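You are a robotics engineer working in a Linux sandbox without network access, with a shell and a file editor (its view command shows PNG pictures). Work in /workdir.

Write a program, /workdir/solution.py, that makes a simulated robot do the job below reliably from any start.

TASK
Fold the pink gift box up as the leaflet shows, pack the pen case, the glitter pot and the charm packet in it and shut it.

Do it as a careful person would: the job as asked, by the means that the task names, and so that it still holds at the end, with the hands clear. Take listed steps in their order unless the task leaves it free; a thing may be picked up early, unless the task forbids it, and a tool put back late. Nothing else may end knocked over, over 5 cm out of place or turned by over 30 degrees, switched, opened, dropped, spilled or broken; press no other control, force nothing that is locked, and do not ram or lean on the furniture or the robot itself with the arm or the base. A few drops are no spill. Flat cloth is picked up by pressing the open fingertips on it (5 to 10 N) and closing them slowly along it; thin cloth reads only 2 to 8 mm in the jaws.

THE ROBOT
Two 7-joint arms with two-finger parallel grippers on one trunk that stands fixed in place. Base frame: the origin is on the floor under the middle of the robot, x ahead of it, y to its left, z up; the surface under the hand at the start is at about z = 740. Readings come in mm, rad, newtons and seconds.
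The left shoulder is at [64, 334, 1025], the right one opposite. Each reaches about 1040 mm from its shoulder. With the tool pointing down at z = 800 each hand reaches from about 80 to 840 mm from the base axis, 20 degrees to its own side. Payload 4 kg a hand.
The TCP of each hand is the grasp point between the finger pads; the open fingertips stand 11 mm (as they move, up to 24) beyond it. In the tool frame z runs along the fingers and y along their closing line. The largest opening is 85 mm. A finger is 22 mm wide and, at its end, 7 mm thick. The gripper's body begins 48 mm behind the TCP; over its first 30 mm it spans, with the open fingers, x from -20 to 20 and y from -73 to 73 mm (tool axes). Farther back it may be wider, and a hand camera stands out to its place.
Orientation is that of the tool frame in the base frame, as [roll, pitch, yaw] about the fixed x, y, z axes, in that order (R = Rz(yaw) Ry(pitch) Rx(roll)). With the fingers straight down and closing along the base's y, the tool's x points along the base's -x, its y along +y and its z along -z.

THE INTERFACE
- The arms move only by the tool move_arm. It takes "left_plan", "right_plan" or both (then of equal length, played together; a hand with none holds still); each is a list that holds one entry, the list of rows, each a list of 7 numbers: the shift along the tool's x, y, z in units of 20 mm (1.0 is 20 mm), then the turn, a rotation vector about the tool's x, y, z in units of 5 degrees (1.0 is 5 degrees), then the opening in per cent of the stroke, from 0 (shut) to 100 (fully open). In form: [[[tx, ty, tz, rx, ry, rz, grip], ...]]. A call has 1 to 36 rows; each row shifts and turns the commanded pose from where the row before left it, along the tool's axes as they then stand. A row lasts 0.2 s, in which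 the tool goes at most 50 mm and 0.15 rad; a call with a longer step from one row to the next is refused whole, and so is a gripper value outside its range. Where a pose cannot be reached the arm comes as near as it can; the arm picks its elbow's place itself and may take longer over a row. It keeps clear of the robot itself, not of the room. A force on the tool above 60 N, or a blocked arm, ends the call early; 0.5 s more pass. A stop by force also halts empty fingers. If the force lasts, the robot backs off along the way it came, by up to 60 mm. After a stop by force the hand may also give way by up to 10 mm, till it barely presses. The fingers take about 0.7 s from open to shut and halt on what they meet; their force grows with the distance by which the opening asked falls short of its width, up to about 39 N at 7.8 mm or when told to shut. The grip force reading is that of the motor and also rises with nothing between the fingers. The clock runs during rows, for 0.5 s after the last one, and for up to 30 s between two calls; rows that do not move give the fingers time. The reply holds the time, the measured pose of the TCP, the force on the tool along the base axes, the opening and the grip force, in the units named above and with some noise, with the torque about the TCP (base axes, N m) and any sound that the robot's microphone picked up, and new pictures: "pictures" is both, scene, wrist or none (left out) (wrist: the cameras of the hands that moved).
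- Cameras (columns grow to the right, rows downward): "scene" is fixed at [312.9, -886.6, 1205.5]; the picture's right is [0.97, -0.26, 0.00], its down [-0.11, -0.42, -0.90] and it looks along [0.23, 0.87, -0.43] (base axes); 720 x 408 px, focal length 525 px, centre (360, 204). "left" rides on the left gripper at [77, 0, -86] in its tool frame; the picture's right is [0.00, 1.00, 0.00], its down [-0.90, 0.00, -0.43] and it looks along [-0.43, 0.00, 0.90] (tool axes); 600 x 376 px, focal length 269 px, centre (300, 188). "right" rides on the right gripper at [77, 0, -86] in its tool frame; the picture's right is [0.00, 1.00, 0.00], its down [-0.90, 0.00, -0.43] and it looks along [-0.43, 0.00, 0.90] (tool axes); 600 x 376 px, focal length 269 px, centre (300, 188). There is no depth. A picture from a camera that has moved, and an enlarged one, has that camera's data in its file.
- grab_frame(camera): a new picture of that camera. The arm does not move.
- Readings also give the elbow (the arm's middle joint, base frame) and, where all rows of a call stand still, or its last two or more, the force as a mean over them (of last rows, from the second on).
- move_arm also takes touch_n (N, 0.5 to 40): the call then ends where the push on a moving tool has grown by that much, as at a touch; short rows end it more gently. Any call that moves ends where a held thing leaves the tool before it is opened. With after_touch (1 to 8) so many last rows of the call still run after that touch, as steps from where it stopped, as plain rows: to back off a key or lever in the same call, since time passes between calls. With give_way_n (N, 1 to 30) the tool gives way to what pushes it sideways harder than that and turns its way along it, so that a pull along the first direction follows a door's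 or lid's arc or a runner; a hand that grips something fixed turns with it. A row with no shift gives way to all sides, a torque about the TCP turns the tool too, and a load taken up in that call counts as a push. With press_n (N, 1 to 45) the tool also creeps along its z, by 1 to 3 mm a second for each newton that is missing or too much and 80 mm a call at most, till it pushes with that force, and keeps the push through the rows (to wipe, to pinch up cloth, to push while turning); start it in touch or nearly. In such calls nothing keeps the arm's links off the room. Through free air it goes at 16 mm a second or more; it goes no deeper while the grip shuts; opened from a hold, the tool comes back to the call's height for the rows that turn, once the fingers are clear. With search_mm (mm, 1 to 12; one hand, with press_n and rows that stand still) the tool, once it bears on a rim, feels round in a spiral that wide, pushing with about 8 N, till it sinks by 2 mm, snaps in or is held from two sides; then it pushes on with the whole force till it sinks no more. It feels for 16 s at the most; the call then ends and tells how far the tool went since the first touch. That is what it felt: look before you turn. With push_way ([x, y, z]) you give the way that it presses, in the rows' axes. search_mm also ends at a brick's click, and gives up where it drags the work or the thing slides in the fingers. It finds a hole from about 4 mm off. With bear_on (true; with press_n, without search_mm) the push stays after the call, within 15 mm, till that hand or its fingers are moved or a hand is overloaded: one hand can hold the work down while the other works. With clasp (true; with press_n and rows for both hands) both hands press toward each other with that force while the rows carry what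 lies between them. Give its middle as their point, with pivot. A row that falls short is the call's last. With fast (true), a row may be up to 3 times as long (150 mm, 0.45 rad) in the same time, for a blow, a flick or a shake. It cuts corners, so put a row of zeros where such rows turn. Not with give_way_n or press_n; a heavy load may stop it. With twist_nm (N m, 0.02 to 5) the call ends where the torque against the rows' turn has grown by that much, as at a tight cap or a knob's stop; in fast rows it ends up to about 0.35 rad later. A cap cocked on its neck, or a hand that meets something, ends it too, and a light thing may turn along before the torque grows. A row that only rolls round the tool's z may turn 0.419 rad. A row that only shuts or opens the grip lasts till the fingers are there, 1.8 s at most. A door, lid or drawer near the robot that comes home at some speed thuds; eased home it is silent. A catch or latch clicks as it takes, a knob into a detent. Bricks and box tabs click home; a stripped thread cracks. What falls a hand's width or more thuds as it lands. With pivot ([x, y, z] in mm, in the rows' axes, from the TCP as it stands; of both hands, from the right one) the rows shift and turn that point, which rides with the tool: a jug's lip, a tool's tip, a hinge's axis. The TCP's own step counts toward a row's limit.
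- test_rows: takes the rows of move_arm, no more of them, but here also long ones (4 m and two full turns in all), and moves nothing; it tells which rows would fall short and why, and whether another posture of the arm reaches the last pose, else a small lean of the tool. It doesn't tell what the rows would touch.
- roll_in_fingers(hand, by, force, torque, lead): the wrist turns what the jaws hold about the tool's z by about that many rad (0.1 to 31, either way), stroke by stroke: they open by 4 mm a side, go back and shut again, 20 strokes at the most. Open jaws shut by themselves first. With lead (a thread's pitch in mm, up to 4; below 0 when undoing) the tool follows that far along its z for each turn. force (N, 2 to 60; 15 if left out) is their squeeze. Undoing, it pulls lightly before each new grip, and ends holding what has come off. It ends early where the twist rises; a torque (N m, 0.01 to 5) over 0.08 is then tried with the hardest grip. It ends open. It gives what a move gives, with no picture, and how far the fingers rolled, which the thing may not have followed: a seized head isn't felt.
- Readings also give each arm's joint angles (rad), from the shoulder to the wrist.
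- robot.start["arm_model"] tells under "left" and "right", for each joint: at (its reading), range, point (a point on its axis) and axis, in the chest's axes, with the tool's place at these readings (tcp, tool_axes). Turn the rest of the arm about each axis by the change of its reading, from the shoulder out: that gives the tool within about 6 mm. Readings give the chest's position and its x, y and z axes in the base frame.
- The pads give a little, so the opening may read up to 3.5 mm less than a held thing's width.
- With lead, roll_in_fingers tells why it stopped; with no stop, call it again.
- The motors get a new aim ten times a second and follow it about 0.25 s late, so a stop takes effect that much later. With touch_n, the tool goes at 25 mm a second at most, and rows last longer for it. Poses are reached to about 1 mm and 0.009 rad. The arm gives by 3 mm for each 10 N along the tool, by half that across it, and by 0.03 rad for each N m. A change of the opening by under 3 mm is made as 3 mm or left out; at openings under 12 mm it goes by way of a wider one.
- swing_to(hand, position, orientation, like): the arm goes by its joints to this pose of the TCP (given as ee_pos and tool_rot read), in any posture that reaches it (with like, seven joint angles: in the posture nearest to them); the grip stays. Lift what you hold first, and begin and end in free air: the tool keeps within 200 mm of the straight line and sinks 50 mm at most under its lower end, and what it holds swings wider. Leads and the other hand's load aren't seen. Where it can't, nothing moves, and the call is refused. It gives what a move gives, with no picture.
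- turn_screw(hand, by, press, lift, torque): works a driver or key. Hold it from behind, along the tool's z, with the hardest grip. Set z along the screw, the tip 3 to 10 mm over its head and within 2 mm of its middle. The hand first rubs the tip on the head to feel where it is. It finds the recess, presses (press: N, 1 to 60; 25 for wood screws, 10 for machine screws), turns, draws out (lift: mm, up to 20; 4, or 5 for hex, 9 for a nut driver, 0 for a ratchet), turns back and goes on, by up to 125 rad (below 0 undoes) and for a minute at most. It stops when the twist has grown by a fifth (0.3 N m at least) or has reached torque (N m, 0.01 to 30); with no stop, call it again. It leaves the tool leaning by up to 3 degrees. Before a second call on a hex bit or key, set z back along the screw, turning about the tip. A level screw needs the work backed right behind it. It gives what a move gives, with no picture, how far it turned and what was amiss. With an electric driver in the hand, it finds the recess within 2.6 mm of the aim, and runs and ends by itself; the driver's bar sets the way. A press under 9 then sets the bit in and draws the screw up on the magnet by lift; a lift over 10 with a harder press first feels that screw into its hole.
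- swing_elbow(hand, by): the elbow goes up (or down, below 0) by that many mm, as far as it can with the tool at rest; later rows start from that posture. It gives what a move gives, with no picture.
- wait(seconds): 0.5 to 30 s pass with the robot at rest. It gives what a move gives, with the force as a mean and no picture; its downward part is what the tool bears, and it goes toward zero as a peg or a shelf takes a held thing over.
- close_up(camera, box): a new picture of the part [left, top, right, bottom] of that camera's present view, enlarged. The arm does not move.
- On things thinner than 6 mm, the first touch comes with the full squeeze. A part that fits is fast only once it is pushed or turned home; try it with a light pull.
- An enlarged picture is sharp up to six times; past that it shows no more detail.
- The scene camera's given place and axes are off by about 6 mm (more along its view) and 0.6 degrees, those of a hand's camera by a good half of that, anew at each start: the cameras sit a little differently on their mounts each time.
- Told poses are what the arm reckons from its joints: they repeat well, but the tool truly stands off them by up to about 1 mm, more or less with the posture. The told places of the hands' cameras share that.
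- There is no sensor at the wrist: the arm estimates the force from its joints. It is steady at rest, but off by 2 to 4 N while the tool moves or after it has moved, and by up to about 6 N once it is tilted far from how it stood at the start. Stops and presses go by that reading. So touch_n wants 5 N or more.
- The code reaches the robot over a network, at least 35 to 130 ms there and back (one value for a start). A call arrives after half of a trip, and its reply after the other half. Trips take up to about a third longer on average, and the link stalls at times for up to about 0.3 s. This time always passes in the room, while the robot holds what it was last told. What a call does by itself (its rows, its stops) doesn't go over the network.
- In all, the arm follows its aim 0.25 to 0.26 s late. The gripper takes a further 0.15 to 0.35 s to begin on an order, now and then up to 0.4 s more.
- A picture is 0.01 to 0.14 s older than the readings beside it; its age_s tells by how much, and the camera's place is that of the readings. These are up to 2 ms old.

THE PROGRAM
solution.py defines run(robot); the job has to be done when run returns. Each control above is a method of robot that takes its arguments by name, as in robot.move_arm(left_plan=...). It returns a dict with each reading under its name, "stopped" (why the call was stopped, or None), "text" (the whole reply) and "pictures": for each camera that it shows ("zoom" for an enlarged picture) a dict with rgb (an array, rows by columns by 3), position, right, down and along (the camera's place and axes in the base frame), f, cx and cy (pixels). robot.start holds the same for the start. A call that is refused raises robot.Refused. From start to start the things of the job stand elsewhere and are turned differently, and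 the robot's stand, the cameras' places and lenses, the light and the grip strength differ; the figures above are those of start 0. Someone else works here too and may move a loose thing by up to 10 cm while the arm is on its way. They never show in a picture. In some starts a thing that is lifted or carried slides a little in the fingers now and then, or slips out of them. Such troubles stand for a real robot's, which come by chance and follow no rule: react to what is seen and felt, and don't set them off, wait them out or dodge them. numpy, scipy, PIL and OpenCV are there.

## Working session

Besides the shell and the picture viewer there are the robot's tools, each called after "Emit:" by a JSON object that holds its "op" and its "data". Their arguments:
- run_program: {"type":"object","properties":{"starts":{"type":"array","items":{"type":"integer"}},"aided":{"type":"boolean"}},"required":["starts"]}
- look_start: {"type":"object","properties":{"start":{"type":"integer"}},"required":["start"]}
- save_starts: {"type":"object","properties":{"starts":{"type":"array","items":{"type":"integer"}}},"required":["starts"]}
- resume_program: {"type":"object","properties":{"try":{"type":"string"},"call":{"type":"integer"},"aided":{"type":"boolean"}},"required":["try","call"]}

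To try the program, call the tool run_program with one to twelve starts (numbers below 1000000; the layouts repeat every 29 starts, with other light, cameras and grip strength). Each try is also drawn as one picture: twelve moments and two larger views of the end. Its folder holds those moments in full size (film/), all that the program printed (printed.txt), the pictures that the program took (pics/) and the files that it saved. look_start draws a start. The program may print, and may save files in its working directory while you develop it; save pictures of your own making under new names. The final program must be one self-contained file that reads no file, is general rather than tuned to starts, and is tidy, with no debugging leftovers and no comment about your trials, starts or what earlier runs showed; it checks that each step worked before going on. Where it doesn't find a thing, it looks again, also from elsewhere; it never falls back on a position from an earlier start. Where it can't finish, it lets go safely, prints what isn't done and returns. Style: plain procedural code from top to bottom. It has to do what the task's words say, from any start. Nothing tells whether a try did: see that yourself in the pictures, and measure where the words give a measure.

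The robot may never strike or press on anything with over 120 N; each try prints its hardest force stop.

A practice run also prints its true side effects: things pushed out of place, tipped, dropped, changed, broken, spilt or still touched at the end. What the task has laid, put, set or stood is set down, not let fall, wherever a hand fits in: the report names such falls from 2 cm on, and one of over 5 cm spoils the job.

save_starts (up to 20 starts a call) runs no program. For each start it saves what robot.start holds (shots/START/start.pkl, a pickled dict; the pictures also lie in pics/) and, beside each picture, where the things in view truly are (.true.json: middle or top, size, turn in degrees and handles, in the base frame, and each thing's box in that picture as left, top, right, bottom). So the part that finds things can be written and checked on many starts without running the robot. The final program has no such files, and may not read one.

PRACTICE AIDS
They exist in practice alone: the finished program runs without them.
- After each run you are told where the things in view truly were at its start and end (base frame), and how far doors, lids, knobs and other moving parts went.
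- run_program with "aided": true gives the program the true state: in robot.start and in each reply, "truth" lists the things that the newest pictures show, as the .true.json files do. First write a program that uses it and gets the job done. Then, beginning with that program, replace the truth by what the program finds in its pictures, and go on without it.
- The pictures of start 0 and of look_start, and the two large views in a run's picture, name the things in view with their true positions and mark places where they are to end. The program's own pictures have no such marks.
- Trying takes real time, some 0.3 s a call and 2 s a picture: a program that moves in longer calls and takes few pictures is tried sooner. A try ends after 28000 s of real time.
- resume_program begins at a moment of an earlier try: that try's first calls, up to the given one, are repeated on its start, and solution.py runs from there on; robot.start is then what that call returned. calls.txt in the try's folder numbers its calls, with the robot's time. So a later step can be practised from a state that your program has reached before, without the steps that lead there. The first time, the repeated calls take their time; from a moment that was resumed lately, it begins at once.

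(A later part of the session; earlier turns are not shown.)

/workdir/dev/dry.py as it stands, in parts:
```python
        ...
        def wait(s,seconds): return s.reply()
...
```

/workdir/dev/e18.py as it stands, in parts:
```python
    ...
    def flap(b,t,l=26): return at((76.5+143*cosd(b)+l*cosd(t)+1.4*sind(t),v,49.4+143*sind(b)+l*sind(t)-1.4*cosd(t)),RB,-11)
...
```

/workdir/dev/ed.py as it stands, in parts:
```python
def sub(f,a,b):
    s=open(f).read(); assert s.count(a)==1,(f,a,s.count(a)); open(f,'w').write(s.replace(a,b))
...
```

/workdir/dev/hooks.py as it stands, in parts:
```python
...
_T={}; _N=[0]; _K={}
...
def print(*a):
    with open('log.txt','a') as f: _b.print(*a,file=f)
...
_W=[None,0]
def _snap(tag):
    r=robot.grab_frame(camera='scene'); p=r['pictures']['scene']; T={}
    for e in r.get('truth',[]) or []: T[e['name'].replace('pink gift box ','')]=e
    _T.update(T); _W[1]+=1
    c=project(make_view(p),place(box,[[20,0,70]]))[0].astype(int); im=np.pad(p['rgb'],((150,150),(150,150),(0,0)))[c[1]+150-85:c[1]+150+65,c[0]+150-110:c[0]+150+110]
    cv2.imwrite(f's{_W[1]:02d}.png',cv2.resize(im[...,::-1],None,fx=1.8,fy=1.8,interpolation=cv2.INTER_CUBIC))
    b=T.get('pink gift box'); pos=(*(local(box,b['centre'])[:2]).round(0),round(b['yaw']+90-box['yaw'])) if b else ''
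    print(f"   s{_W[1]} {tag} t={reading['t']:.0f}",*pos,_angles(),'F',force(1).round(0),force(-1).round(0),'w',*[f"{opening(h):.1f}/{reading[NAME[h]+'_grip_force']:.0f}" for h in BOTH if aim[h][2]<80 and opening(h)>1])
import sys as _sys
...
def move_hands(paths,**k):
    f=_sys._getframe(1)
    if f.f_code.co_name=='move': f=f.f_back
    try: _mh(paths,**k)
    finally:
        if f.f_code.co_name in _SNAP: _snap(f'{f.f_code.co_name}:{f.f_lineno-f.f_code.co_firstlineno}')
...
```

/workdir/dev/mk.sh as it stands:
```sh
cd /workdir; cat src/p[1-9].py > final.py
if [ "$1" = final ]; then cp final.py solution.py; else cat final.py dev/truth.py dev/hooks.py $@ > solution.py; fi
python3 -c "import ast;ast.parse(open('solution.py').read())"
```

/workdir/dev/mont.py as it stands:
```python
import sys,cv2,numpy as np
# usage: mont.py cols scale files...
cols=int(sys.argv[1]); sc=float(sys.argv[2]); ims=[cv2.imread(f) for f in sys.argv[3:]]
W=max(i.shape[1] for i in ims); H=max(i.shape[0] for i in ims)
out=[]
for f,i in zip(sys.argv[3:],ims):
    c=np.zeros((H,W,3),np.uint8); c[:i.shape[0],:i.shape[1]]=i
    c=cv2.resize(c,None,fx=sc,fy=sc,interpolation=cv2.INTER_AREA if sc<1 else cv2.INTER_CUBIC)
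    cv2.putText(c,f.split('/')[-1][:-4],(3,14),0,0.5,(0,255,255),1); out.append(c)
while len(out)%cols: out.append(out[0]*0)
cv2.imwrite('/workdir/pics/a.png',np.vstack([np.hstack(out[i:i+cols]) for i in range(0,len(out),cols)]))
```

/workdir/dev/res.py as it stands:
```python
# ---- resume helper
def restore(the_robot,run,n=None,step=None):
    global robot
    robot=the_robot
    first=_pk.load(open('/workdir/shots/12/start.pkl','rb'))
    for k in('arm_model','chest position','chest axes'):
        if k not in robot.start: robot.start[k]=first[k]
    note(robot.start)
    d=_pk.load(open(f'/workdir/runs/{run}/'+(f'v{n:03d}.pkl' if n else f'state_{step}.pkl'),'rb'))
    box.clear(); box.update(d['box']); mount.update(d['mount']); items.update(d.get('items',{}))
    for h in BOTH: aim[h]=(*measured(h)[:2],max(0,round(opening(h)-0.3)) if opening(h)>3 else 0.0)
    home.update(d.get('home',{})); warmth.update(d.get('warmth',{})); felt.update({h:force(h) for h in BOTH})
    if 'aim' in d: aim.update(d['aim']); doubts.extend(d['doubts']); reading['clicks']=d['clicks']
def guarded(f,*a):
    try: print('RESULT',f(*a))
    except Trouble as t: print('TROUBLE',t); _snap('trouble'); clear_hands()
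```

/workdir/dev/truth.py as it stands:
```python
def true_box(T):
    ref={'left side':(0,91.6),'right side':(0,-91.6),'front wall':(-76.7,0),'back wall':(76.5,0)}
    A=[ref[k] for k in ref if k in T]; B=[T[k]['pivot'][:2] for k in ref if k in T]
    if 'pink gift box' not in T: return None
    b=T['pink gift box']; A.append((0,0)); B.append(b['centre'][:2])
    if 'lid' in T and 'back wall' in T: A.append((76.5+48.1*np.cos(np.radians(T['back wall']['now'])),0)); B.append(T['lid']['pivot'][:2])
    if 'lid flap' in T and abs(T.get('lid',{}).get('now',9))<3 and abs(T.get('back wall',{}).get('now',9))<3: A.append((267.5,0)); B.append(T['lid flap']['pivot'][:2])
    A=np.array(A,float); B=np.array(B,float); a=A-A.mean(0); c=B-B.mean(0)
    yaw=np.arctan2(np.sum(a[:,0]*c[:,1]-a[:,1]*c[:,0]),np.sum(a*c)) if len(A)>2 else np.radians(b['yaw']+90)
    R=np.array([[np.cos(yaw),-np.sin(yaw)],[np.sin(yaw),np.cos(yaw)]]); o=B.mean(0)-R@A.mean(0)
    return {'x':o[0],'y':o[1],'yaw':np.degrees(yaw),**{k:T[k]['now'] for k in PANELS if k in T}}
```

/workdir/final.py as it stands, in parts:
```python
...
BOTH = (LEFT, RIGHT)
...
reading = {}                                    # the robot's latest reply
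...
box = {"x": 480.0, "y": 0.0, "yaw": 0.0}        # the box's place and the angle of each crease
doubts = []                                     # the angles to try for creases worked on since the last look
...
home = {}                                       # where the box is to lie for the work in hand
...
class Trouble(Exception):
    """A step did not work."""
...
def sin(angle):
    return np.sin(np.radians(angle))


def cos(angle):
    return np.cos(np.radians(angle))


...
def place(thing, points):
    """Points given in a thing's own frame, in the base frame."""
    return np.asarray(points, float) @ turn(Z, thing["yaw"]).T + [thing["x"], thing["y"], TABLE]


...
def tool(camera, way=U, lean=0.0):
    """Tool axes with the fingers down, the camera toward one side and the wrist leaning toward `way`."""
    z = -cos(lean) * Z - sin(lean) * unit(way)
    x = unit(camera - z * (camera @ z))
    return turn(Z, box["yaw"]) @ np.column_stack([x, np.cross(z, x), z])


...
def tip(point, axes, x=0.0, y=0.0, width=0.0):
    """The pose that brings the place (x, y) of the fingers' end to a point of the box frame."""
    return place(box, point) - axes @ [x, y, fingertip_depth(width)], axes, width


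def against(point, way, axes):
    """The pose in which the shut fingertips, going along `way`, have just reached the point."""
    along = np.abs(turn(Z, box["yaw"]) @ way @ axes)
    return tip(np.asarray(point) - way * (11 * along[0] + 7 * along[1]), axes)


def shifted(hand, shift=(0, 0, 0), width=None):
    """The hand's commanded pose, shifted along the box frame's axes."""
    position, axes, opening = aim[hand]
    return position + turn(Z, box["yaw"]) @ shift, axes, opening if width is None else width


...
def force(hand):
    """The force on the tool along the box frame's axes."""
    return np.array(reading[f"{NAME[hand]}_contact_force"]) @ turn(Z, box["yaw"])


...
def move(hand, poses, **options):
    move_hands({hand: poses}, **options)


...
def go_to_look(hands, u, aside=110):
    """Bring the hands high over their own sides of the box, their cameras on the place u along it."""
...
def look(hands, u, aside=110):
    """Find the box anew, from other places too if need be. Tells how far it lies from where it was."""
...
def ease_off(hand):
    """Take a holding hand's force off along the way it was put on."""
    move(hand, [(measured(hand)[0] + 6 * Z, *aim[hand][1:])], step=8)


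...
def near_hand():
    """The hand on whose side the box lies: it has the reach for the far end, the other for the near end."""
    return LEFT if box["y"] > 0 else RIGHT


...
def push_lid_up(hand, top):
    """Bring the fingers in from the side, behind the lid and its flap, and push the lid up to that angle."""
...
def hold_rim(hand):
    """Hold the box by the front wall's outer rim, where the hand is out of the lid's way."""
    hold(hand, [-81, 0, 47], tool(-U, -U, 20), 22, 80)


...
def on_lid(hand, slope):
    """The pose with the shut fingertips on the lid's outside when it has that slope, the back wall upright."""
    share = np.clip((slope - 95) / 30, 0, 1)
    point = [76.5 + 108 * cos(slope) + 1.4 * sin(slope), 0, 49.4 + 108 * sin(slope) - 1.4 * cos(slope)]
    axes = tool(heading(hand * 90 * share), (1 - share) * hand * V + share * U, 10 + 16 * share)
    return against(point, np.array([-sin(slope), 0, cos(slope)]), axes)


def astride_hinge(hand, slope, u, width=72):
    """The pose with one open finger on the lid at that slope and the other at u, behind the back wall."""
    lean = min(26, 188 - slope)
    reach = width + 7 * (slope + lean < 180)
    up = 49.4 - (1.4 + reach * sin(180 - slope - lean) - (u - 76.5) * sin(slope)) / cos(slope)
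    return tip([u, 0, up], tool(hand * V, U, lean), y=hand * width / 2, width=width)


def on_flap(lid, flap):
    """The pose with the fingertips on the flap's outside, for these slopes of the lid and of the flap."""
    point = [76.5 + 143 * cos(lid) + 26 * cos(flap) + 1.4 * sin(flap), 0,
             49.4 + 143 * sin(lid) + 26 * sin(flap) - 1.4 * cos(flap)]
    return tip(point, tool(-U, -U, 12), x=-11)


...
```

```bash
cd /workdir; cat dev/ed.py; python3 - <<'E'
exec(open('/workdir/dev/ed.py').read())
s=open(p4).read()
i=s.index('def on_flap(')
s=s[:i]+'''def before_flap(u, up):
    """The pose with the fingertips' corner that faces the flap at that place."""
    return tip([u, 0, up], tool(-U, -U, 12), x=-11)


def swing_lid_over(rear):
    """Push the lid over the held box, and end with the open fingers astride its hinge and the other hand off."""
    hold_rim(-rear)
    doubts.extend([{"back wall": range(10, 91, 10), "lid": range(0, 97, 6)}, {"lid flap": range(0, 91, 10)}])
    push_lid_up(rear, 89)
    move(rear, [on_lid(rear, slope) for slope in np.linspace(95, 128, 14)], step=15, still=1)
    move(rear, [astride_hinge(rear, 128, 19 + 0.9 * width, width) for width in range(8, 73, 8)], still=2)
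    move(rear, [astride_hinge(rear, slope, 84) for slope in np.linspace(130, 141, 6)], step=10, still=1)
    ease_off(-rear)
    move(-rear, [shifted(-rear, [-22, 0, 3]), before_flap(-108, 120)], step=10)
    move(rear, [astride_hinge(rear, slope, 84) for slope in np.linspace(143, 160, 9)], step=6)
    move(rear, [astride_hinge(rear, 160, 79)], step=3, still=1)


def guide_lid(rear, stages):
    """Take both hands through stages, each a slope of the lid and a place for the fingers before the flap."""
    stages = np.vstack([np.linspace(start, end, 7)[1:] for start, end in zip(stages, stages[1:])])
    move_hands({rear: [astride_hinge(rear, slope, 79) for slope in stages[:, 0]],
                -rear: [before_flap(u, up) for u, up in stages[:, 1:]]}, still=2)


def tuck_flap(rear):
    """Fold the flap in and lower the lid, with the flap further in each time that its edge meets the wall's top."""
    move(-rear, [before_flap(-57.9 + 26 * cos(slope) + 1.4 * sin(slope), 98.3 + 26 * sin(slope) - 1.4 * cos(slope))
                 for slope in np.linspace(165, 272, 22)], step=10, still=2)
    rest = force(rear)
    for further in (0, 3, 6):
        stages = [(160, further - 57.5, 72), (167, further - 59, 54), (167, -66, 50), (174, -66, 50)]
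        guide_lid(rear, stages)
        if force(rear)[2] - rest[2] < 7:
            return guide_lid(rear, [(174, -66, 50), (174, -71, 50), (182, -71, 50)])
        guide_lid(rear, stages[::-1])
    raise Trouble("the lid does not go down")


def shut_lid():
    """Swing the lid over with one hand, tuck its flap behind the front wall with the other, press it home."""
    rear = near_hand()
    front, axes = -rear, tool(-U, -U, 12)
    go_to_look(BOTH, 80)
    swing_lid_over(rear)
    tuck_flap(rear)
    move(front, [shifted(front, [-4, 0, 20]), against([-52, 0, 70], -Z, axes)], step=10)
    move(front, [against([-52, 0, 49], -Z, axes)], step=3, still=2)
    wait(8)
    move(rear, [shifted(rear, shift) for shift in ([10, 0, 8], [45, 0, 20], [45, 0, 100])], step=10)
    move(front, [against([-52, 0, 60], -Z, axes), against([-90, 0, 130], -Z, axes)], step=8)
    box.update({"back wall": 90.0, "lid": 90.0, "lid flap": 88.0})
    look(BOTH, 0)
    return box["back wall"] + box["lid"] >= 174

'''
open(p4,'w').write(s)
sub('/workdir/dev/hooks.py',"""    print(f"   s{_W[1]} {tag} t={reading['t']:.0f}",*pos,""","""    if all(k in _T for k in('back wall','lid','lid flap')) and _T['lid']['now']>30:
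        a=np.cumsum([_T[k]['now'] for k in('back wall','lid','lid flap')]); pos=(*pos,'slopes',a.round(0),'tip',(np.array([76.5,1.4])+np.array([48,143,39.5])@np.c_[cos(a),sin(a)]).round(1))
    print(f"   s{_W[1]} {tag} t={reading['t']:.0f}",*pos,""")
E
cat > dev/x4.py <<'E'
_SNAP=('shut_lid','tuck_flap','guide_lid')
_gl=guide_lid
def guide_lid(rear,stages):
    for a,b in zip(stages,stages[1:]): _gl(rear,[a,b])
def run(r):
    restore(r,'061_start117',step='shut_the_lid'); guarded(shut_lid)
E
bash dev/mk.sh dev/res.py dev/x4.py; python3 dev/dry.py 1 9 2>&1 | tail -5
```

```text
def sub(f,a,b):
    s=open(f).read(); assert s.count(a)==1,(f,a,s.count(a)); open(f,'w').write(s.replace(a,b))
def block(f,start,end,new):
    s=open(f).read(); a=s.index(start); b=s.index(end,a+1) if end else len(s); open(f,'w').write(s[:a]+new+s[b:])
p1,p2,p3,p4,p5=[f'/workdir/src/p{i}.py' for i in range(1,6)]
1 (554.0, -119.0, -36.0) calls 381 {'fold_front/roll_inner_wall:1:gap': 14, 'shut_lid:1:gap': 17, 'shut_lid:-1:gap': 16}
9 (450.0, 100.0, 36.0) calls 381 {'fold_front/roll_inner_wall:-1:gap': 14, 'shut_lid:-1:gap': 17, 'shut_lid:1:gap': 16}
```

Emit:
{"op": "resume_program", "data": {"try": "061_start117", "call": 417, "aided": true}}

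```text
start 117: the program ran to its end; ended at 1140 s after 48 calls; force stops 0; side effects: none; picture: runs/063_start117/film.png
truly, at the start (base frame, mm): pink gift box middle [554.0, -119.0, 741.0], turned -126.0 degrees; pen case middle [566.0, 242.0, 749.0], turned 111.0 degrees; pink gift box inside top [556.0, -120.0, 743.0], turned -126.0 degrees; glitter pot middle [425.0, -336.0, 750.0], turned -88.0 degrees; charm packet middle [525.0, -341.0, 749.0], turned -82.0 degrees; pink gift box inner wall middle [429.0, -28.0, 741.0], turned to 0.0 degrees (shut 90.0, open 0.0); pink gift box wall top middle [450.0, -44.0, 741.0], turned to -0.0 degrees (shut 90.0, open 0.0); pink gift box front wall middle [473.0, -60.0, 741.0], turned to -0.0 degrees (shut 90.0, open 0.0); pink gift box right side middle [487.0, -213.0, 741.0], turned to 0.0 degrees (shut 90.0, open 0.0); pink gift box right back ear middle [568.0, -271.0, 741.0], turned to 0.0 degrees (shut 90.0, open 0.0); pink gift box left front ear middle [539.0, 35.0, 741.0], turned to -0.0 degrees (shut 90.0, open 0.0); pink gift box right front ear middle [404.0, -153.0, 741.0], turned to -0.0 degrees (shut 90.0, open 0.0); pink gift box right lid wing middle [655.0, -321.0, 741.0], turned to 0.0 degrees (shut 90.0, open 0.0); pink gift box back wall middle [636.0, -178.0, 741.0], turned to -0.0 degrees (shut 90.0, open 0.0); pink gift box left side middle [622.0, -25.0, 741.0], turned to 0.0 degrees (shut 90.0, open 0.0); pink gift box lid middle [714.0, -234.0, 741.0], turned to 0.0 degrees (shut 90.0, open 0.0)
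truly, at the end (base frame, mm): pink gift box right lid wing middle [418.0, -202.0, 768.0], turned to 93.2 degrees (shut 90.0, open 0.0); pink gift box left lid wing middle [421.0, -29.0, 768.0], turned to 90.1 degrees (shut 90.0, open 0.0); pink gift box right side middle [413.0, -207.0, 766.0], turned to 91.2 degrees (shut 90.0, open 0.0); pink gift box left side middle [417.0, -25.0, 766.0], turned to 91.4 degrees (shut 90.0, open 0.0); pink gift box lid middle [422.0, -116.0, 787.0], turned to 94.8 degrees (shut 90.0, open 0.0); pink gift box wall top middle [341.0, -114.0, 789.0], turned to 91.9 degrees (shut 90.0, open 0.0); pink gift box inner wall middle [345.0, -115.0, 766.0], turned to 87.3 degrees (shut 90.0, open 0.0); pink gift box lid flap middle [350.0, -115.0, 764.0], turned to 84.9 degrees (shut 90.0, open 0.0); pink gift box back wall middle [493.0, -117.0, 766.0], turned to 87.5 degrees (shut 90.0, open 0.0); pink gift box front wall middle [338.0, -114.0, 766.0], turned to 89.4 degrees (shut 90.0, open 0.0)
truly, parts that move: pink gift box inner wall turns from 90 (shut) to 0 (open) degrees: 0 at the start, 0 to 87.3 on the way, 87.3 at the end; pink gift box wall top turns from 90 (shut) to 0 (open) degrees: -0 at the start, -0 to 92 on the way, 91.9 at the end; pink gift box front wall turns from 90 (shut) to 0 (open) degrees: -0 at the start, -0 to 89.7 on the way, 89.4 at the end; pink gift box right side turns from 90 (shut) to 0 (open) degrees: 0 at the start, 0 to 91.2 on the way, 91.2 at the end; pink gift box right back ear turns from 90 (shut) to 0 (open) degrees: 0 at the start, 0 to 92 on the way, 89.5 at the end; pink gift box left front ear turns from 90 (shut) to 0 (open) degrees: -0 at the start, -0 to -0 on the way, -0 at the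 end; pink gift box right front ear turns from 90 (shut) to 0 (open) degrees: -0 at the start, -0 to -0 on the way, -0 at the end; pink gift box right lid wing turns from 90 (shut) to 0 (open) degrees: 0 at the start, 0 to 93.7 on the way, 93.2 at the end
```

```bash
cd /workdir; cat runs/063_start117/log.txt | cut -c1-220; python3 dev/mont.py 4 0.8 runs/063_start117/s*.png
```

```text
  v1 t=1047 n=1 ok (414,-115,-1.4) err [ 0.8  0.6 -0.3] FW=92/89 WT=76/92 IW=90/87 BW=44/43 LF=53/50 LS=98/91 LFE=91/0 LBE=99/91 LLW=98/90 RS=96/91 RFE=101/0 RBE=98/92 RLW=97/94
   s1 tuck_flap:2 t=1089 3.0 -1.0 0 slopes [ 87. 161. 255.] tip [-65.8  58.7] {'WT': 92.0, 'IW': 87.2, 'RS': 91.2, 'FW': 89.4, 'RLW': 93.7, 'RBE': 91.9, 'lid': 74.0, 'LS': 91.4, 'BW': 86.6, 'LBE': 91.1, 'LLW': 90.1, 'LF'
   s2 guide_lid:3 t=1092 3.0 -1.0 0 slopes [ 86. 168. 266.] tip [-63.   40.1] {'lid': 81.3, 'LF': 98.4} F [-3.  1.  1.] [ 4. -1. -0.] w 73.3/2
   s3 guide_lid:3 t=1094 2.0 -1.0 0 slopes [ 86. 168. 260.] tip [-67.1  39.6] {'LF': 92.0} F [-2.  0.  5.] [ 2. -1.  0.] w 72.8/0
   s4 guide_lid:3 t=1097 2.0 -1.0 0 slopes [ 87. 174. 265.] tip [-66.8  25.2] {'RBE': 89.8, 'lid': 87.0} F [-2.  0.  5.] [ 0. -1.  2.] w 72.3/1
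   s5 guide_lid:3 t=1100 1.0 -1.0 0 slopes [ 87. 174. 265.] tip [-66.8  24.9] {} F [0. 0. 2.] [-0. -0.  2.] w 72.8/1
   s6 guide_lid:3 t=1102 1.0 -1.0 0 slopes [ 88. 182. 267.] tip [-66.3   5.2] {'lid': 94.4, 'LF': 85.3} F [0. 0. 2.] [-0. -2.  2.] w 72.8/0
   s7 shut_lid:7 t=1104 1.0 -1.0 0 slopes [ 88. 182. 267.] tip [-66.3   4.9] {} F [-0.  1.  0.] [ 0. -1.  2.] w 72.3/0
   s8 shut_lid:8 t=1107 1.0 -1.0 0 slopes [ 88. 182. 267.] tip [-66.2   4.7] {} F [ 0.  0. -1.] [-0. -1.  2.] w 72.3/0
   s9 shut_lid:10 t=1119 1.0 -1.0 0 slopes [ 88. 182. 267.] tip [-66.2   4.2] {} F [ 1.  0. -1.] [ 1. -1.  0.] w 72.3/0
   s10 shut_lid:11 t=1123 1.0 -1.0 0 slopes [ 88. 182. 267.] tip [-66.2   4.2] {} F [-0.  1. -0.] [ 0. -1.  0.] w 72.3/0
  v2 t=1139 n=2 ok (418,-116,-1.0) err [ 3.1 -0.1  0.2] FW=88/89 BW=89/88 lid=91/95 LF=90/85 RS=94/91
RESULT True
```

View /workdir/pics/a.png

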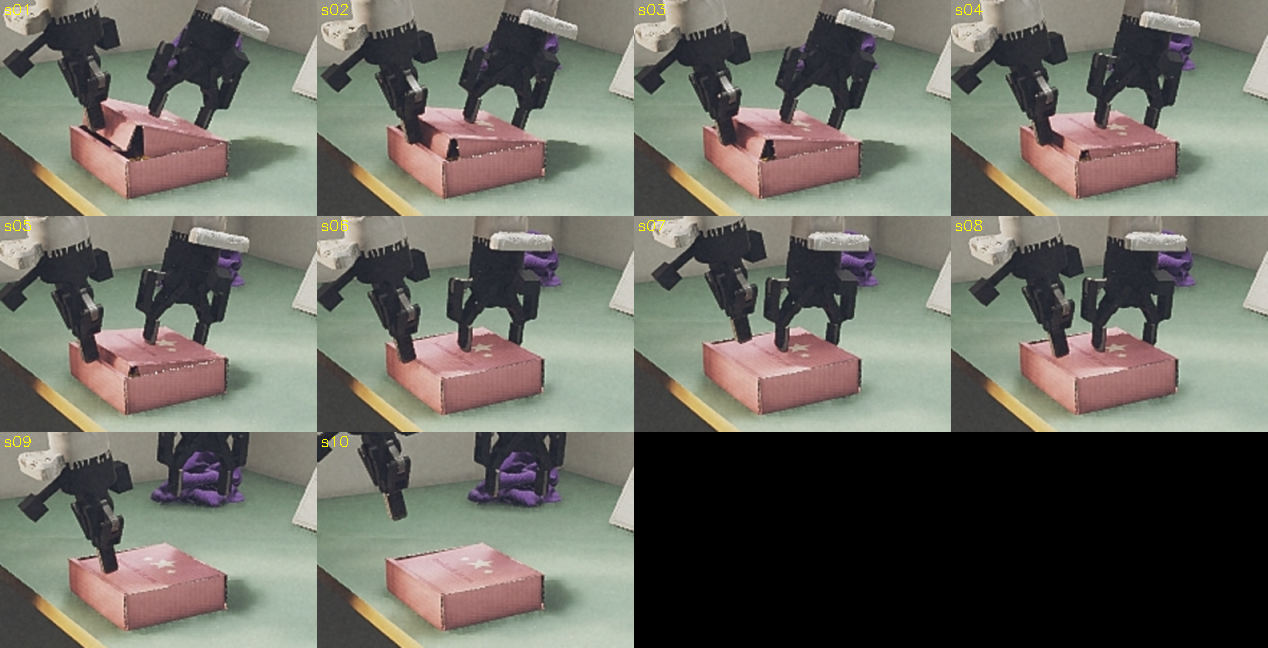

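```bash
cd /workdir; python3 - <<'E'
exec(open('/workdir/dev/ed.py').read())
sub(p4,"np.linspace(165, 272, 22)","np.linspace(165, 277, 22)")
sub(p4,"[(160, further - 57.5, 72), (167, further - 59, 54),","[(160, further - 56, 72), (167, further - 57.5, 54),")
E
cat > dev/x4.py <<'E'
_SNAP=('swing_lid_over','tuck_flap','guide_lid')
_bf=before_flap; OFF=[-8]; CNT=[0]
def before_flap(u,up): return _bf(u+(OFF[0] if 52<up<85 else 0),up)
_gl=guide_lid
def guide_lid(rear,stages):
    _gl(rear,stages); CNT[0]+=1
    OFF[0]={2:-11,4:-14,6:-8,8:-3}.get(CNT[0],OFF[0])
def run(r):
    restore(r,'061_start117',step='shut_the_lid'); guarded(attempt,'shut the lid',shut_lid)
E
bash dev/mk.sh dev/res.py dev/x4.py
```

```text
(no output)
```

Emit:
{"op": "resume_program", "data": {"try": "061_start117", "call": 417, "aided": true}}

```text
start 117: the program ran to its end; ended at 1136 s after 44 calls; force stops 0; side effects: none; picture: runs/064_start117/film.png
truly, at the start (base frame, mm): pink gift box middle [554.0, -119.0, 741.0], turned -126.0 degrees; pen case middle [566.0, 242.0, 749.0], turned 111.0 degrees; pink gift box inside top [556.0, -120.0, 743.0], turned -126.0 degrees; glitter pot middle [425.0, -336.0, 750.0], turned -88.0 degrees; charm packet middle [525.0, -341.0, 749.0], turned -82.0 degrees; pink gift box inner wall middle [429.0, -28.0, 741.0], turned to 0.0 degrees (shut 90.0, open 0.0); pink gift box wall top middle [450.0, -44.0, 741.0], turned to -0.0 degrees (shut 90.0, open 0.0); pink gift box front wall middle [473.0, -60.0, 741.0], turned to -0.0 degrees (shut 90.0, open 0.0); pink gift box right side middle [487.0, -213.0, 741.0], turned to 0.0 degrees (shut 90.0, open 0.0); pink gift box right back ear middle [568.0, -271.0,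 741.0], turned to 0.0 degrees (shut 90.0, open 0.0); pink gift box left front ear middle [539.0, 35.0, 741.0], turned to -0.0 degrees (shut 90.0, open 0.0); pink gift box right front ear middle [404.0, -153.0, 741.0], turned to -0.0 degrees (shut 90.0, open 0.0); pink gift box right lid wing middle [655.0, -321.0, 741.0], turned to 0.0 degrees (shut 90.0, open 0.0); pink gift box back wall middle [636.0, -178.0, 741.0], turned to -0.0 degrees (shut 90.0, open 0.0); pink gift box left side middle [622.0, -25.0, 741.0], turned to 0.0 degrees (shut 90.0, open 0.0); pink gift box lid middle [714.0, -234.0, 741.0], turned to 0.0 degrees (shut 90.0, open 0.0)
truly, at the end (base frame, mm): pink gift box right lid wing middle [417.0, -202.0, 768.0], turned to 93.1 degrees (shut 90.0, open 0.0); pink gift box left lid wing middle [421.0, -29.0, 768.0], turned to 90.1 degrees (shut 90.0, open 0.0); pink gift box right side middle [412.0, -207.0, 766.0], turned to 91.2 degrees (shut 90.0, open 0.0); pink gift box left side middle [416.0, -25.0, 766.0], turned to 91.4 degrees (shut 90.0, open 0.0); pink gift box lid middle [421.0, -116.0, 786.0], turned to 94.9 degrees (shut 90.0, open 0.0); pink gift box wall top middle [341.0, -114.0, 789.0], turned to 91.5 degrees (shut 90.0, open 0.0); pink gift box inner wall middle [344.0, -114.0, 766.0], turned to 87.6 degrees (shut 90.0, open 0.0); pink gift box back wall middle [492.0, -117.0, 766.0], turned to 87.5 degrees (shut 90.0, open 0.0); pink gift box lid flap middle [349.0, -115.0, 764.0], turned to 84.7 degrees (shut 90.0, open 0.0); pink gift box front wall middle [337.0, -114.0, 766.0], turned to 89.4 degrees (shut 90.0, open 0.0)
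truly, parts that move: pink gift box inner wall turns from 90 (shut) to 0 (open) degrees: 0 at the start, 0 to 87.6 on the way, 87.6 at the end; pink gift box wall top turns from 90 (shut) to 0 (open) degrees: -0 at the start, -0 to 92 on the way, 91.5 at the end; pink gift box front wall turns from 90 (shut) to 0 (open) degrees: -0 at the start, -0 to 90.3 on the way, 89.4 at the end; pink gift box right side turns from 90 (shut) to 0 (open) degrees: 0 at the start, 0 to 91.2 on the way, 91.2 at the end; pink gift box right back ear turns from 90 (shut) to 0 (open) degrees: 0 at the start, 0 to 92 on the way, 89.5 at the end; pink gift box left front ear turns from 90 (shut) to 0 (open) degrees: -0 at the start, -0 to -0 on the way, -0 at the end; pink gift box right front ear turns from 90 (shut) to 0 (open) degrees: -0 at the start, -0 to -0 on the way, -0 at the end; pink gift box right lid wing turns from 90 (shut) to 0 (open) degrees: 0 at the start, 0 to 93.7 on the way, 93.1 at the end
```

```bash
cd /workdir; cat runs/064_start117/log.txt | sed "s/{.*}//" | cut -c1-220
```

```text
== shut the lid t=1018.1 []
  v1 t=1047 n=1 ok (415,-115,-1.3) err [ 1.1  0.8 -0.3] FW=91/89 WT=76/92 IW=90/87 BW=44/43 LF=52/50 LS=97/91 LFE=91/0 LBE=99/91 LLW=97/90 RS=96/91 RFE=101/0 RBE=98/92 RLW=97/94
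   s1 swing_lid_over:5 t=1070 -2.0 -1.0 0 slopes [ 91. 126. 176.] tip [-46.8 168.4]  F [-1.  1. 22.] [1. 0. 0.] w
   s2 swing_lid_over:6 t=1073 -2.0 -1.0 0 slopes [ 91. 127. 177.] tip [-48.7 166.5]  F [-0. -1. 21.] [ 0. -0.  1.] w 72.8/0
   s3 swing_lid_over:7 t=1076 -2.0 -1.0 0 slopes [ 91. 140. 190.] tip [-71.7 135.7]  F [-0. -1. 21.] [ 0. -0.  2.] w 72.8/0
   s4 swing_lid_over:9 t=1080 -2.0 -1.0 0 slopes [ 91. 139. 189.] tip [-71.2 136.5]  F [-0. -0. -2.] [ 0. -0.  2.] w 72.8/1
   s5 swing_lid_over:10 t=1082 -2.0 -1.0 0 slopes [ 90. 159. 209.] tip [-91.9  81.8]  F [-1. -0. -2.] [-0. -0.  2.] w 73.3/1
   s6 swing_lid_over:11 t=1084 -7.0 -1.0 0 slopes [ 91. 157. 207.] tip [-90.8  87.6]  F [-1. -0. -2.] [ 0. -1.  1.] w 72.8/1
   s7 tuck_flap:2 t=1091 1.0 -1.0 0 slopes [ 87. 161. 248.] tip [-70.3  59.4]  F [-3. -1. -1.] [ 1. -1.  0.] w 67.2/0
   s8 guide_lid:3 t=1096 1.0 -1.0 0 slopes [ 88. 173. 265.] tip [-66.9  27.2]  F [-3. -1.  4.] [ 0. -1.  3.] w 72.8/0
   s9 guide_lid:3 t=1099 -1.0 -1.0 0 slopes [ 88. 182. 267.] tip [-66.2   3.9]  F [-1. -0.  4.] [-0. -1.  2.] w 72.3/0
  v2 t=1135 n=2 ok (418,-116,-1.0) err [ 3.5 -0.2  0.2] FW=87/89 BW=89/88 lid=90/95 LF=90/85
RESULT None
```

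```bash
cd /workdir; sed -i 's/OFF=\[-8\]/OFF=[-14]/; s/{2:-11,4:-14,6:-8,8:-3}/{2:-17,4:-20,6:-14,8:-3}/' dev/x4.py; bash dev/mk.sh dev/res.py dev/x4.py
```

```text
(no output)
```

Emit:
{"op": "resume_program", "data": {"try": "061_start117", "call": 417, "aided": true}}

```text
start 117: the program ran to its end; ended at 1136 s after 44 calls; force stops 0; side effects: none; picture: runs/065_start117/film.png
truly, at the start (base frame, mm): pink gift box middle [554.0, -119.0, 741.0], turned -126.0 degrees; pen case middle [566.0, 242.0, 749.0], turned 111.0 degrees; pink gift box inside top [556.0, -120.0, 743.0], turned -126.0 degrees; glitter pot middle [425.0, -336.0, 750.0], turned -88.0 degrees; charm packet middle [525.0, -341.0, 749.0], turned -82.0 degrees; pink gift box inner wall middle [429.0, -28.0, 741.0], turned to 0.0 degrees (shut 90.0, open 0.0); pink gift box wall top middle [450.0, -44.0, 741.0], turned to -0.0 degrees (shut 90.0, open 0.0); pink gift box front wall middle [473.0, -60.0, 741.0], turned to -0.0 degrees (shut 90.0, open 0.0); pink gift box right side middle [487.0, -213.0, 741.0], turned to 0.0 degrees (shut 90.0, open 0.0); pink gift box right back ear middle [568.0, -271.0, 741.0], turned to 0.0 degrees (shut 90.0, open 0.0); pink gift box left front ear middle [539.0, 35.0, 741.0], turned to -0.0 degrees (shut 90.0, open 0.0); pink gift box right front ear middle [404.0, -153.0, 741.0], turned to -0.0 degrees (shut 90.0, open 0.0); pink gift box right lid wing middle [655.0, -321.0, 741.0], turned to 0.0 degrees (shut 90.0, open 0.0); pink gift box back wall middle [636.0, -178.0, 741.0], turned to -0.0 degrees (shut 90.0, open 0.0); pink gift box left side middle [622.0, -25.0, 741.0], turned to 0.0 degrees (shut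 90.0, open 0.0); pink gift box lid middle [714.0, -234.0, 741.0], turned to 0.0 degrees (shut 90.0, open 0.0)
truly, at the end (base frame, mm): pink gift box right lid wing middle [418.0, -202.0, 768.0], turned to 93.6 degrees (shut 90.0, open 0.0); pink gift box left lid wing middle [422.0, -29.0, 768.0], turned to 90.1 degrees (shut 90.0, open 0.0); pink gift box right side middle [413.0, -207.0, 766.0], turned to 91.2 degrees (shut 90.0, open 0.0); pink gift box left side middle [418.0, -25.0, 766.0], turned to 91.4 degrees (shut 90.0, open 0.0); pink gift box lid middle [423.0, -116.0, 786.0], turned to 94.9 degrees (shut 90.0, open 0.0); pink gift box wall top middle [342.0, -114.0, 789.0], turned to 91.4 degrees (shut 90.0, open 0.0); pink gift box inner wall middle [346.0, -114.0, 766.0], turned to 87.8 degrees (shut 90.0, open 0.0); pink gift box back wall middle [493.0, -118.0, 766.0], turned to 87.5 degrees (shut 90.0, open 0.0); pink gift box front wall middle [339.0, -114.0, 766.0], turned to 89.4 degrees (shut 90.0, open 0.0)
truly, parts that move: pink gift box inner wall turns from 90 (shut) to 0 (open) degrees: 0 at the start, 0 to 87.8 on the way, 87.8 at the end; pink gift box wall top turns from 90 (shut) to 0 (open) degrees: -0 at the start, -0 to 92 on the way, 91.4 at the end; pink gift box front wall turns from 90 (shut) to 0 (open) degrees: -0 at the start, -0 to 89.8 on the way, 89.4 at the end; pink gift box right side turns from 90 (shut) to 0 (open) degrees: 0 at the start, 0 to 91.2 on the way, 91.2 at the end; pink gift box right back ear turns from 90 (shut) to 0 (open) degrees: 0 at the start, 0 to 92 on the way, 89.5 at the end; pink gift box left front ear turns from 90 (shut) to 0 (open) degrees: -0 at the start, -0 to -0 on the way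, -0 at the end; pink gift box right front ear turns from 90 (shut) to 0 (open) degrees: -0 at the start, -0 to -0 on the way, -0 at the end; pink gift box right lid wing turns from 90 (shut) to 0 (open) degrees: 0 at the start, 0 to 93.7 on the way, 93.6 at the end
```

```bash
cd /workdir; d=$(ls -d runs/*_start117 | tail -1); cat $d/log.txt | sed "s/{.*}//" | cut -c1-200
```

```text
== shut the lid t=1018.1 []
  v1 t=1047 n=1 ok (415,-115,-1.3) err [ 1.2  0.6 -0.1] FW=91/89 WT=76/92 IW=90/87 BW=44/43 LF=53/50 LS=97/91 LFE=91/0 LBE=99/91 LLW=98/90 RS=96/91 RFE=101/0 RBE=98/92 RLW=97/94
   s1 swing_lid_over:5 t=1071 -1.0 -1.0 0 slopes [ 91. 126. 176.] tip [-47.9 167.3]  F [-2. -0. 22.] [ 1. -1.  2.] w
   s2 swing_lid_over:6 t=1074 -1.0 -1.0 0 slopes [ 91. 126. 177.] tip [-48.5 166.7]  F [ 0.  1. 22.] [ 0. -1.  1.] w 72.8/0
   s3 swing_lid_over:7 t=1076 -1.0 -1.0 0 slopes [ 91. 139. 189.] tip [-71.5 136. ]  F [ 0.  1. 22.] [-0. -1.  2.] w 73.3/1
   s4 swing_lid_over:9 t=1080 -1.0 -1.0 0 slopes [ 91. 139. 189.] tip [-71.2 136.5]  F [-1. -0. -1.] [-0. -1.  2.] w 72.8/0
   s5 swing_lid_over:10 t=1083 -1.0 -1.0 0 slopes [ 90. 158. 208.] tip [-91.6  83.3]  F [-0.  1. -1.] [-1. -0.  2.] w 73.3/1
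   s6 swing_lid_over:11 t=1084 -7.0 -1.0 0 slopes [ 91. 157. 207.] tip [-90.9  87. ]  F [-0.  1. -1.] [ 0. -0.  1.] w 72.8/0
   s7 tuck_flap:2 t=1091 1.0 -1.0 0 slopes [ 85. 160. 237.] tip [-75.5  63.9]  F [-3. -0.  0.] [ 2. -0.  1.] w 73.3/1
   s8 guide_lid:3 t=1096 1.0 -1.0 0 slopes [ 88. 174. 266.] tip [-66.8  25.7]  F [-3.  1.  5.] [ 1. -1.  3.] w 72.0/1
   s9 guide_lid:3 t=1099 1.0 -1.0 0 slopes [ 88. 182. 267.] tip [-66.2   4.2]  F [1. 1. 3.] [ 1. -0.  0.] w 71.5/1
  v2 t=1135 n=2 ok (418,-116,-1.3) err [ 2.9 -0.   0.2] FW=88/89 BW=89/88 lid=91/95 LF=90/85 RS=94/91
RESULT None
```

```bash
cd /workdir; cat > dev/x4.py <<'E'
_SNAP=('swing_lid_over','tuck_flap','guide_lid')
_bf=before_flap; OFF=[-14]; CNT=[0]
def before_flap(u,up): return _bf(max(u+OFF[0],min(u,-73)) if up<85 else u,up)
_gl=guide_lid
def guide_lid(rear,stages):
    _gl(rear,stages); CNT[0]+=1
    OFF[0]={2:-17,4:-20,6:-14,8:-3}.get(CNT[0],OFF[0])
def run(r):
    restore(r,'061_start117',step='shut_the_lid'); guarded(attempt,'shut the lid',shut_lid)
E
bash dev/mk.sh dev/res.py dev/x4.py
```

```text
(no output)
```

Emit:
{"op": "resume_program", "data": {"try": "061_start117", "call": 417, "aided": true}}

```text
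start 117: the program ran to its end; ended at 1418 s after 158 calls; force stops 1, the hardest at 63 N; side effects: none; picture: runs/066_start117/film.png
truly, at the start (base frame, mm): pink gift box middle [554.0, -119.0, 741.0], turned -126.0 degrees; pen case middle [566.0, 242.0, 749.0], turned 111.0 degrees; pink gift box inside top [556.0, -120.0, 743.0], turned -126.0 degrees; glitter pot middle [425.0, -336.0, 750.0], turned -88.0 degrees; charm packet middle [525.0, -341.0, 749.0], turned -82.0 degrees; pink gift box inner wall middle [429.0, -28.0, 741.0], turned to 0.0 degrees (shut 90.0, open 0.0); pink gift box wall top middle [450.0, -44.0, 741.0], turned to -0.0 degrees (shut 90.0, open 0.0); pink gift box front wall middle [473.0, -60.0, 741.0], turned to -0.0 degrees (shut 90.0, open 0.0); pink gift box right side middle [487.0, -213.0, 741.0], turned to 0.0 degrees (shut 90.0, open 0.0); pink gift box right back ear middle [568.0, -271.0, 741.0], turned to 0.0 degrees (shut 90.0, open 0.0); pink gift box left front ear middle [539.0, 35.0, 741.0], turned to -0.0 degrees (shut 90.0, open 0.0); pink gift box right front ear middle [404.0, -153.0, 741.0], turned to -0.0 degrees (shut 90.0, open 0.0); pink gift box right lid wing middle [655.0, -321.0, 741.0], turned to 0.0 degrees (shut 90.0, open 0.0); pink gift box back wall middle [636.0, -178.0, 741.0], turned to -0.0 degrees (shut 90.0, open 0.0); pink gift box left side middle [622.0, -25.0, 741.0], turned to 0.0 degrees (shut 90.0, open 0.0); pink gift box lid middle [714.0, -234.0, 741.0], turned to 0.0 degrees (shut 90.0, open 0.0)
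truly, at the end (base frame, mm): pink gift box middle [438.0, -141.0, 741.0], turned -96.0 degrees; pen case middle [432.0, -151.0, 752.0], turned 1.0 degrees; pink gift box inside top [440.0, -141.0, 743.0], turned -96.0 degrees; glitter pot middle [393.0, -146.0, 753.0], turned -143.0 degrees; charm packet middle [391.0, -195.0, 752.0], turned -94.0 degrees; pink gift box lid flap middle [611.0, -159.0, 916.0], turned to 5.6 degrees (shut 90.0, open 0.0); pink gift box right lid wing middle [557.0, -239.0, 839.0], turned to 93.7 degrees (shut 90.0, open 0.0); pink gift box left lid wing middle [575.0, -66.0, 839.0], turned to 84.4 degrees (shut 90.0, open 0.0); pink gift box lid middle [582.0, -156.0, 830.0], turned to 43.3 degrees (shut 90.0, open 0.0); pink gift box right back ear middle [503.0, -212.0, 765.0], turned to 92.5 degrees (shut 90.0, open 0.0); pink gift box left back ear middle [517.0, -84.0, 766.0], turned to 91.4 degrees (shut 90.0, open 0.0); pink gift box back wall middle [536.0, -151.0, 752.0], turned to 26.4 degrees (shut 90.0, open 0.0); pink gift box left side middle [447.0, -50.0, 766.0], turned to 89.0 degrees (shut 90.0, open 0.0); pink gift box right side middle [429.0, -232.0, 766.0], turned to 91.6 degrees (shut 90.0, open 0.0); pink gift box wall top middle [365.0, -134.0, 790.0], turned to 87.0 degrees (shut 90.0, open 0.0); pink gift box inner wall middle [369.0, -134.0, 766.0], turned to 92.1 degrees (shut 90.0, open 0.0)
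truly, parts that move: pink gift box inner wall turns from 90 (shut) to 0 (open) degrees: 0 at the start, 0 to 92.4 on the way, 92.1 at the end; pink gift box wall top turns from 90 (shut) to 0 (open) degrees: -0 at the start, -0 to 92 on the way, 87 at the end; pink gift box front wall turns from 90 (shut) to 0 (open) degrees: -0 at the start, -0 to 90.6 on the way, 89.4 at the end; pink gift box right side turns from 90 (shut) to 0 (open) degrees: 0 at the start, 0 to 91.6 on the way, 91.6 at the end; pink gift box right back ear turns from 90 (shut) to 0 (open) degrees: 0 at the start, 0 to 115.6 on the way, 92.5 at the end; pink gift box left front ear turns from 90 (shut) to 0 (open) degrees: -0 at the start, -0 to -0 on the way, -0 at the end; pink gift box right front ear turns from 90 (shut) to 0 (open) degrees: -0 at the start, -0 to -0 on the way, -0 at the end; pink gift box right lid wing turns from 90 (shut) to 0 (open) degrees: 0 at the start, 0 to 97.2 on the way, 93.7 at the end
```

```bash
cd /workdir; d=$(ls -d runs/*_start117 | tail -1); cat $d/log.txt | sed "s/{.*}//" | cut -c1-200
```

```text
== shut the lid t=1018.1 []
  v1 t=1047 n=1 ok (414,-115,-1.4) err [ 0.7  0.6 -0.3] FW=92/89 WT=76/92 IW=90/87 BW=44/43 LF=52/50 LS=97/91 LFE=91/0 LBE=99/91 LLW=98/90 RS=96/91 RFE=101/0 RBE=98/92 RLW=97/94
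   s1 swing_lid_over:5 t=1070 -0.0 -1.0 0 slopes [ 91. 127. 177.] tip [-48.7 166.5]  F [-1.  1. 19.] [1. 0. 1.] w
   s2 swing_lid_over:6 t=1074 -0.0 -1.0 0 slopes [ 91. 127. 177.] tip [-49.7 165.4]  F [ 0. -1. 20.] [0. 1. 1.] w 72.8/0
   s3 swing_lid_over:7 t=1076 -0.0 -1.0 0 slopes [ 91. 140. 190.] tip [-72.7 133.9]  F [ 0. -1. 20.] [ 0. -1.  2.] w 73.3/1
   s4 swing_lid_over:9 t=1080 -2.0 -1.0 0 slopes [ 91. 139. 189.] tip [-71.5 135.9]  F [ 1. -0. -1.] [ 0. -1.  2.] w 72.8/0
   s5 swing_lid_over:10 t=1083 -2.0 -1.0 0 slopes [ 90. 159. 209.] tip [-91.8  82.4]  F [-0. -0. -1.] [-1. -0.  2.] w 73.3/1
   s6 swing_lid_over:11 t=1084 -7.0 -1.0 0 slopes [ 91. 158. 208.] tip [-91.3  85. ]  F [-0. -0. -1.] [ 1. -1.  1.] w 72.8/1
   s7 tuck_flap:2 t=1090 2.0 -1.0 0 slopes [ 87. 162. 235.] tip [-80.3  60.1]  F [-3.  1.  1.] [ 3.  0. -1.] w 73.3/2
   s8 guide_lid:3 t=1097 5.0 -1.0 0 slopes [ 91. 174. 226.] tip [-93.8  34.7]  F [-4. -1.  4.] [ 2. -1.  0.] w 73.6/1
   s9 guide_lid:3 t=1101 5.0 -1.0 0 slopes [ 90. 176. 213.] tip [-99.3  37.4]  F [-5.  0.  3.] [ 3. -2.  8.] w 76.5/7
   TEXT stopped in row 4 (right hand): the held thing left the tool; the commanded pose is now the measured one
  v2 t=1138 n=2 ok (419,-116,-1.0) err [-0.3  0.2  0.2] WT=74/88 IW=90/91 BW=50/53 lid=57/54 LF=20/21 RBE=97/89
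shut the lid: not right yet
  v3 t=1165 n=1 ok (420,-116,-1.1) err [1.1 0.7 0.1]
   s10 swing_lid_over:5 t=1188 -1.0 -1.0 0 slopes [ 64. 125. 146.] tip [-17.7 183.3]  F [-3. -0. 23.] [14. -3. 18.] w
   s11 swing_lid_over:6 t=1191 -1.0 -1.0 0 slopes [ 67. 126. 148.] tip [-22.6 181.8]  F [-1.  1. 23.] [ 2. -0.  5.] w 76.0/2
   s12 swing_lid_over:7 t=1194 -1.0 -1.0 0 slopes [ 69. 128. 149.] tip [-28.  179.3]  F [-1.  1. 23.] [ 6.  1. 13.] w 79.5/6
   s13 swing_lid_over:9 t=1198 -30.0 -1.0 0 slopes [ 71. 129. 151.] tip [-33.3 176.8]  F [-1. -0. -2.] [1. 0. 2.] w 73.9/0
   s14 swing_lid_over:10 t=1201 -35.0 -1.0 0 slopes [ 72. 130. 151.] tip [-35.4 175.4]  F [-1.  0. -2.] [ 2. -0.  6.] w 76.0/2
   s15 swing_lid_over:11 t=1203 -48.0 -1.0 0 slopes [ 72. 130. 151.] tip [-35.7 175.5]  F [-1.  0. -1.] [1. 0. 3.] w 74.4/1
   s16 tuck_flap:2 t=1209 -66.0 -1.0 0 slopes [ 66. 125. 146.] tip [-19.  184.2]  F [-0. -0. -0.] [-0.  0.  0.] w 72.0/1
   s17 guide_lid:3 t=1214 -66.0 -1.0 0 slopes [ 66. 126. 182.] tip [-27.3 160.2]  F [-2.  0.  5.] [ 2. -1.  4.] w 75.2/1
   s18 guide_lid:3 t=1218 -67.0 -1.0 0 slopes [ 67. 126. 182.] tip [-29.  159.8]  F [-4.  1.  4.] [10. -1. 17.] w 75.5/2
  v4 t=1254 n=2 BAD (420,-116,-1.1) err [116.2  -1.1  -0.4] BW=90/34 lid=96/51 LF=0/28 LLW=96/88 RBE=97/93
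  v5 t=1254 n=2 BAD (290,-116,-1.1) err [-13.8  -1.1  -0.4] lid=48/51
  v6 t=1262 n=2 BAD (420,-116,-1.1) err [116.2  -1.1  -0.4] lid=36/51 LF=70/28
  v7 t=1262 n=2 ok (295,-115,-0.6) err [-9.4  0.2  0.1] BW=33/34 lid=52/51 LF=28/28
shut the lid: not right yet
  v8 t=1290 n=2 ok (416,-115,0.1) err [1.1 0.3 0.1]
  v9 pen case (458,-113,-89) err 1.3 1.4 0.4 z=752 tilt=0
  v10 glitter pot (391,-78,-1) err 0.8 -1.4 -3.9 z=753 tilt=0
  v11 charm packet (393,-148,-0) err 1.4 -0.2 -1.4 z=752 tilt=0
   clear_lane -> -114.3
  v12 t=1335 n=1 ok (417,-114,-0.1) err [ 1.5  0.6 -0.1] RLW=94/92
   s19 swing_lid_over:5 t=1359 -9.0 36.0 16 slopes [ 59. 123. 147.] tip [ -9.1 184.2]  F [-12.   1.   1.] [24. -4. 28.] w
   s20 swing_lid_over:6 t=1363 -3.0 34.0 14 slopes [ 62. 124. 152.] tip [-16.  180.4]  F [-3. -0.  0.] [3. 0. 2.] w 78.4/1
   s21 swing_lid_over:7 t=1365 -3.0 34.0 14 slopes [ 63. 125. 184.] tip [-23.  158.4]  F [-3. -1. -1.] [-3. -2. 39.] w 77.6/0
   s22 swing_lid_over:9 t=1370 -2.0 34.0 14 slopes [ 63. 125. 184.] tip [-23.7 158.1]  F [ 1. -1. -0.] [-4. -2. 38.] w 77.6/0
   s23 swing_lid_over:10 t=1372 -6.0 34.0 13 slopes [ 63. 125. 158.] tip [-20.8 175.7]  F [-0.  0. -1.] [2. 0. 4.] w 79.2/2
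shut the lid: a move ended early: stopped in row 6 (right hand): the force on the tool passed its limit at 63 N (the readings are from after the stop); the commanded pose is now the measured one
   s24 trouble t=1372 -6.0 34.0 13 slopes [ 63. 125. 159.] tip [-21.1 175.5]  F [-0.  0. -1.] [2. 0. 4.] w 79.2/2
  v13 t=1396 n=2 BAD (417,-114,-0.1) err [36.2 19.7  3.1] BW=90/34 lid=66/41 LF=10/-0 LLW=93/84
  v14 t=1396 n=2 BAD (367,-134,3.9) err [-13.8  -0.3   7.1] BW=30/34 LF=90/-0
  v15 t=1403 n=2 BAD (417,-114,-0.1) err [90.9 20.4  4.1] BW=90/29 lid=72/39 LF=10/-0
  v16 t=1403 n=2 BAD (307,-134,-12.1) err [-19.1   0.4  -7.9] lid=54/39 LF=0/-0
  v17 t=1410 n=2 BAD (417,-114,-0.1) err [-5.9 22.6  3.1] BW=10/30 lid=84/37 LF=40/6
  v18 t=1410 n=2 BAD (417,-134,-0.1) err [-5.9  2.6  3.1] lid=96/37 LF=90/6
TROUBLE the box is not to be made out
   s25 trouble t=1410 16.0 -23.0 0 slopes [30. 67. 72.] tip [186.6 194.1]  F [-3.  0.  1.] [-0. -0. -1.] w 3.2/15
   s26 trouble t=1410 16.0 -23.0 0 slopes [30. 67. 72.] tip [186.6 194.1]  F [-3.  0.  1.] [-0. -0. -1.] w 3.2/15
```

```bash
cd /workdir; python3 dev/mont.py 4 0.8 runs/066_start117/s0[1-4].png runs/066_start117/s1[0-3].png runs/066_start117/s19.png runs/066_start117/s2[0-2].png
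```

```text
(no output)
```

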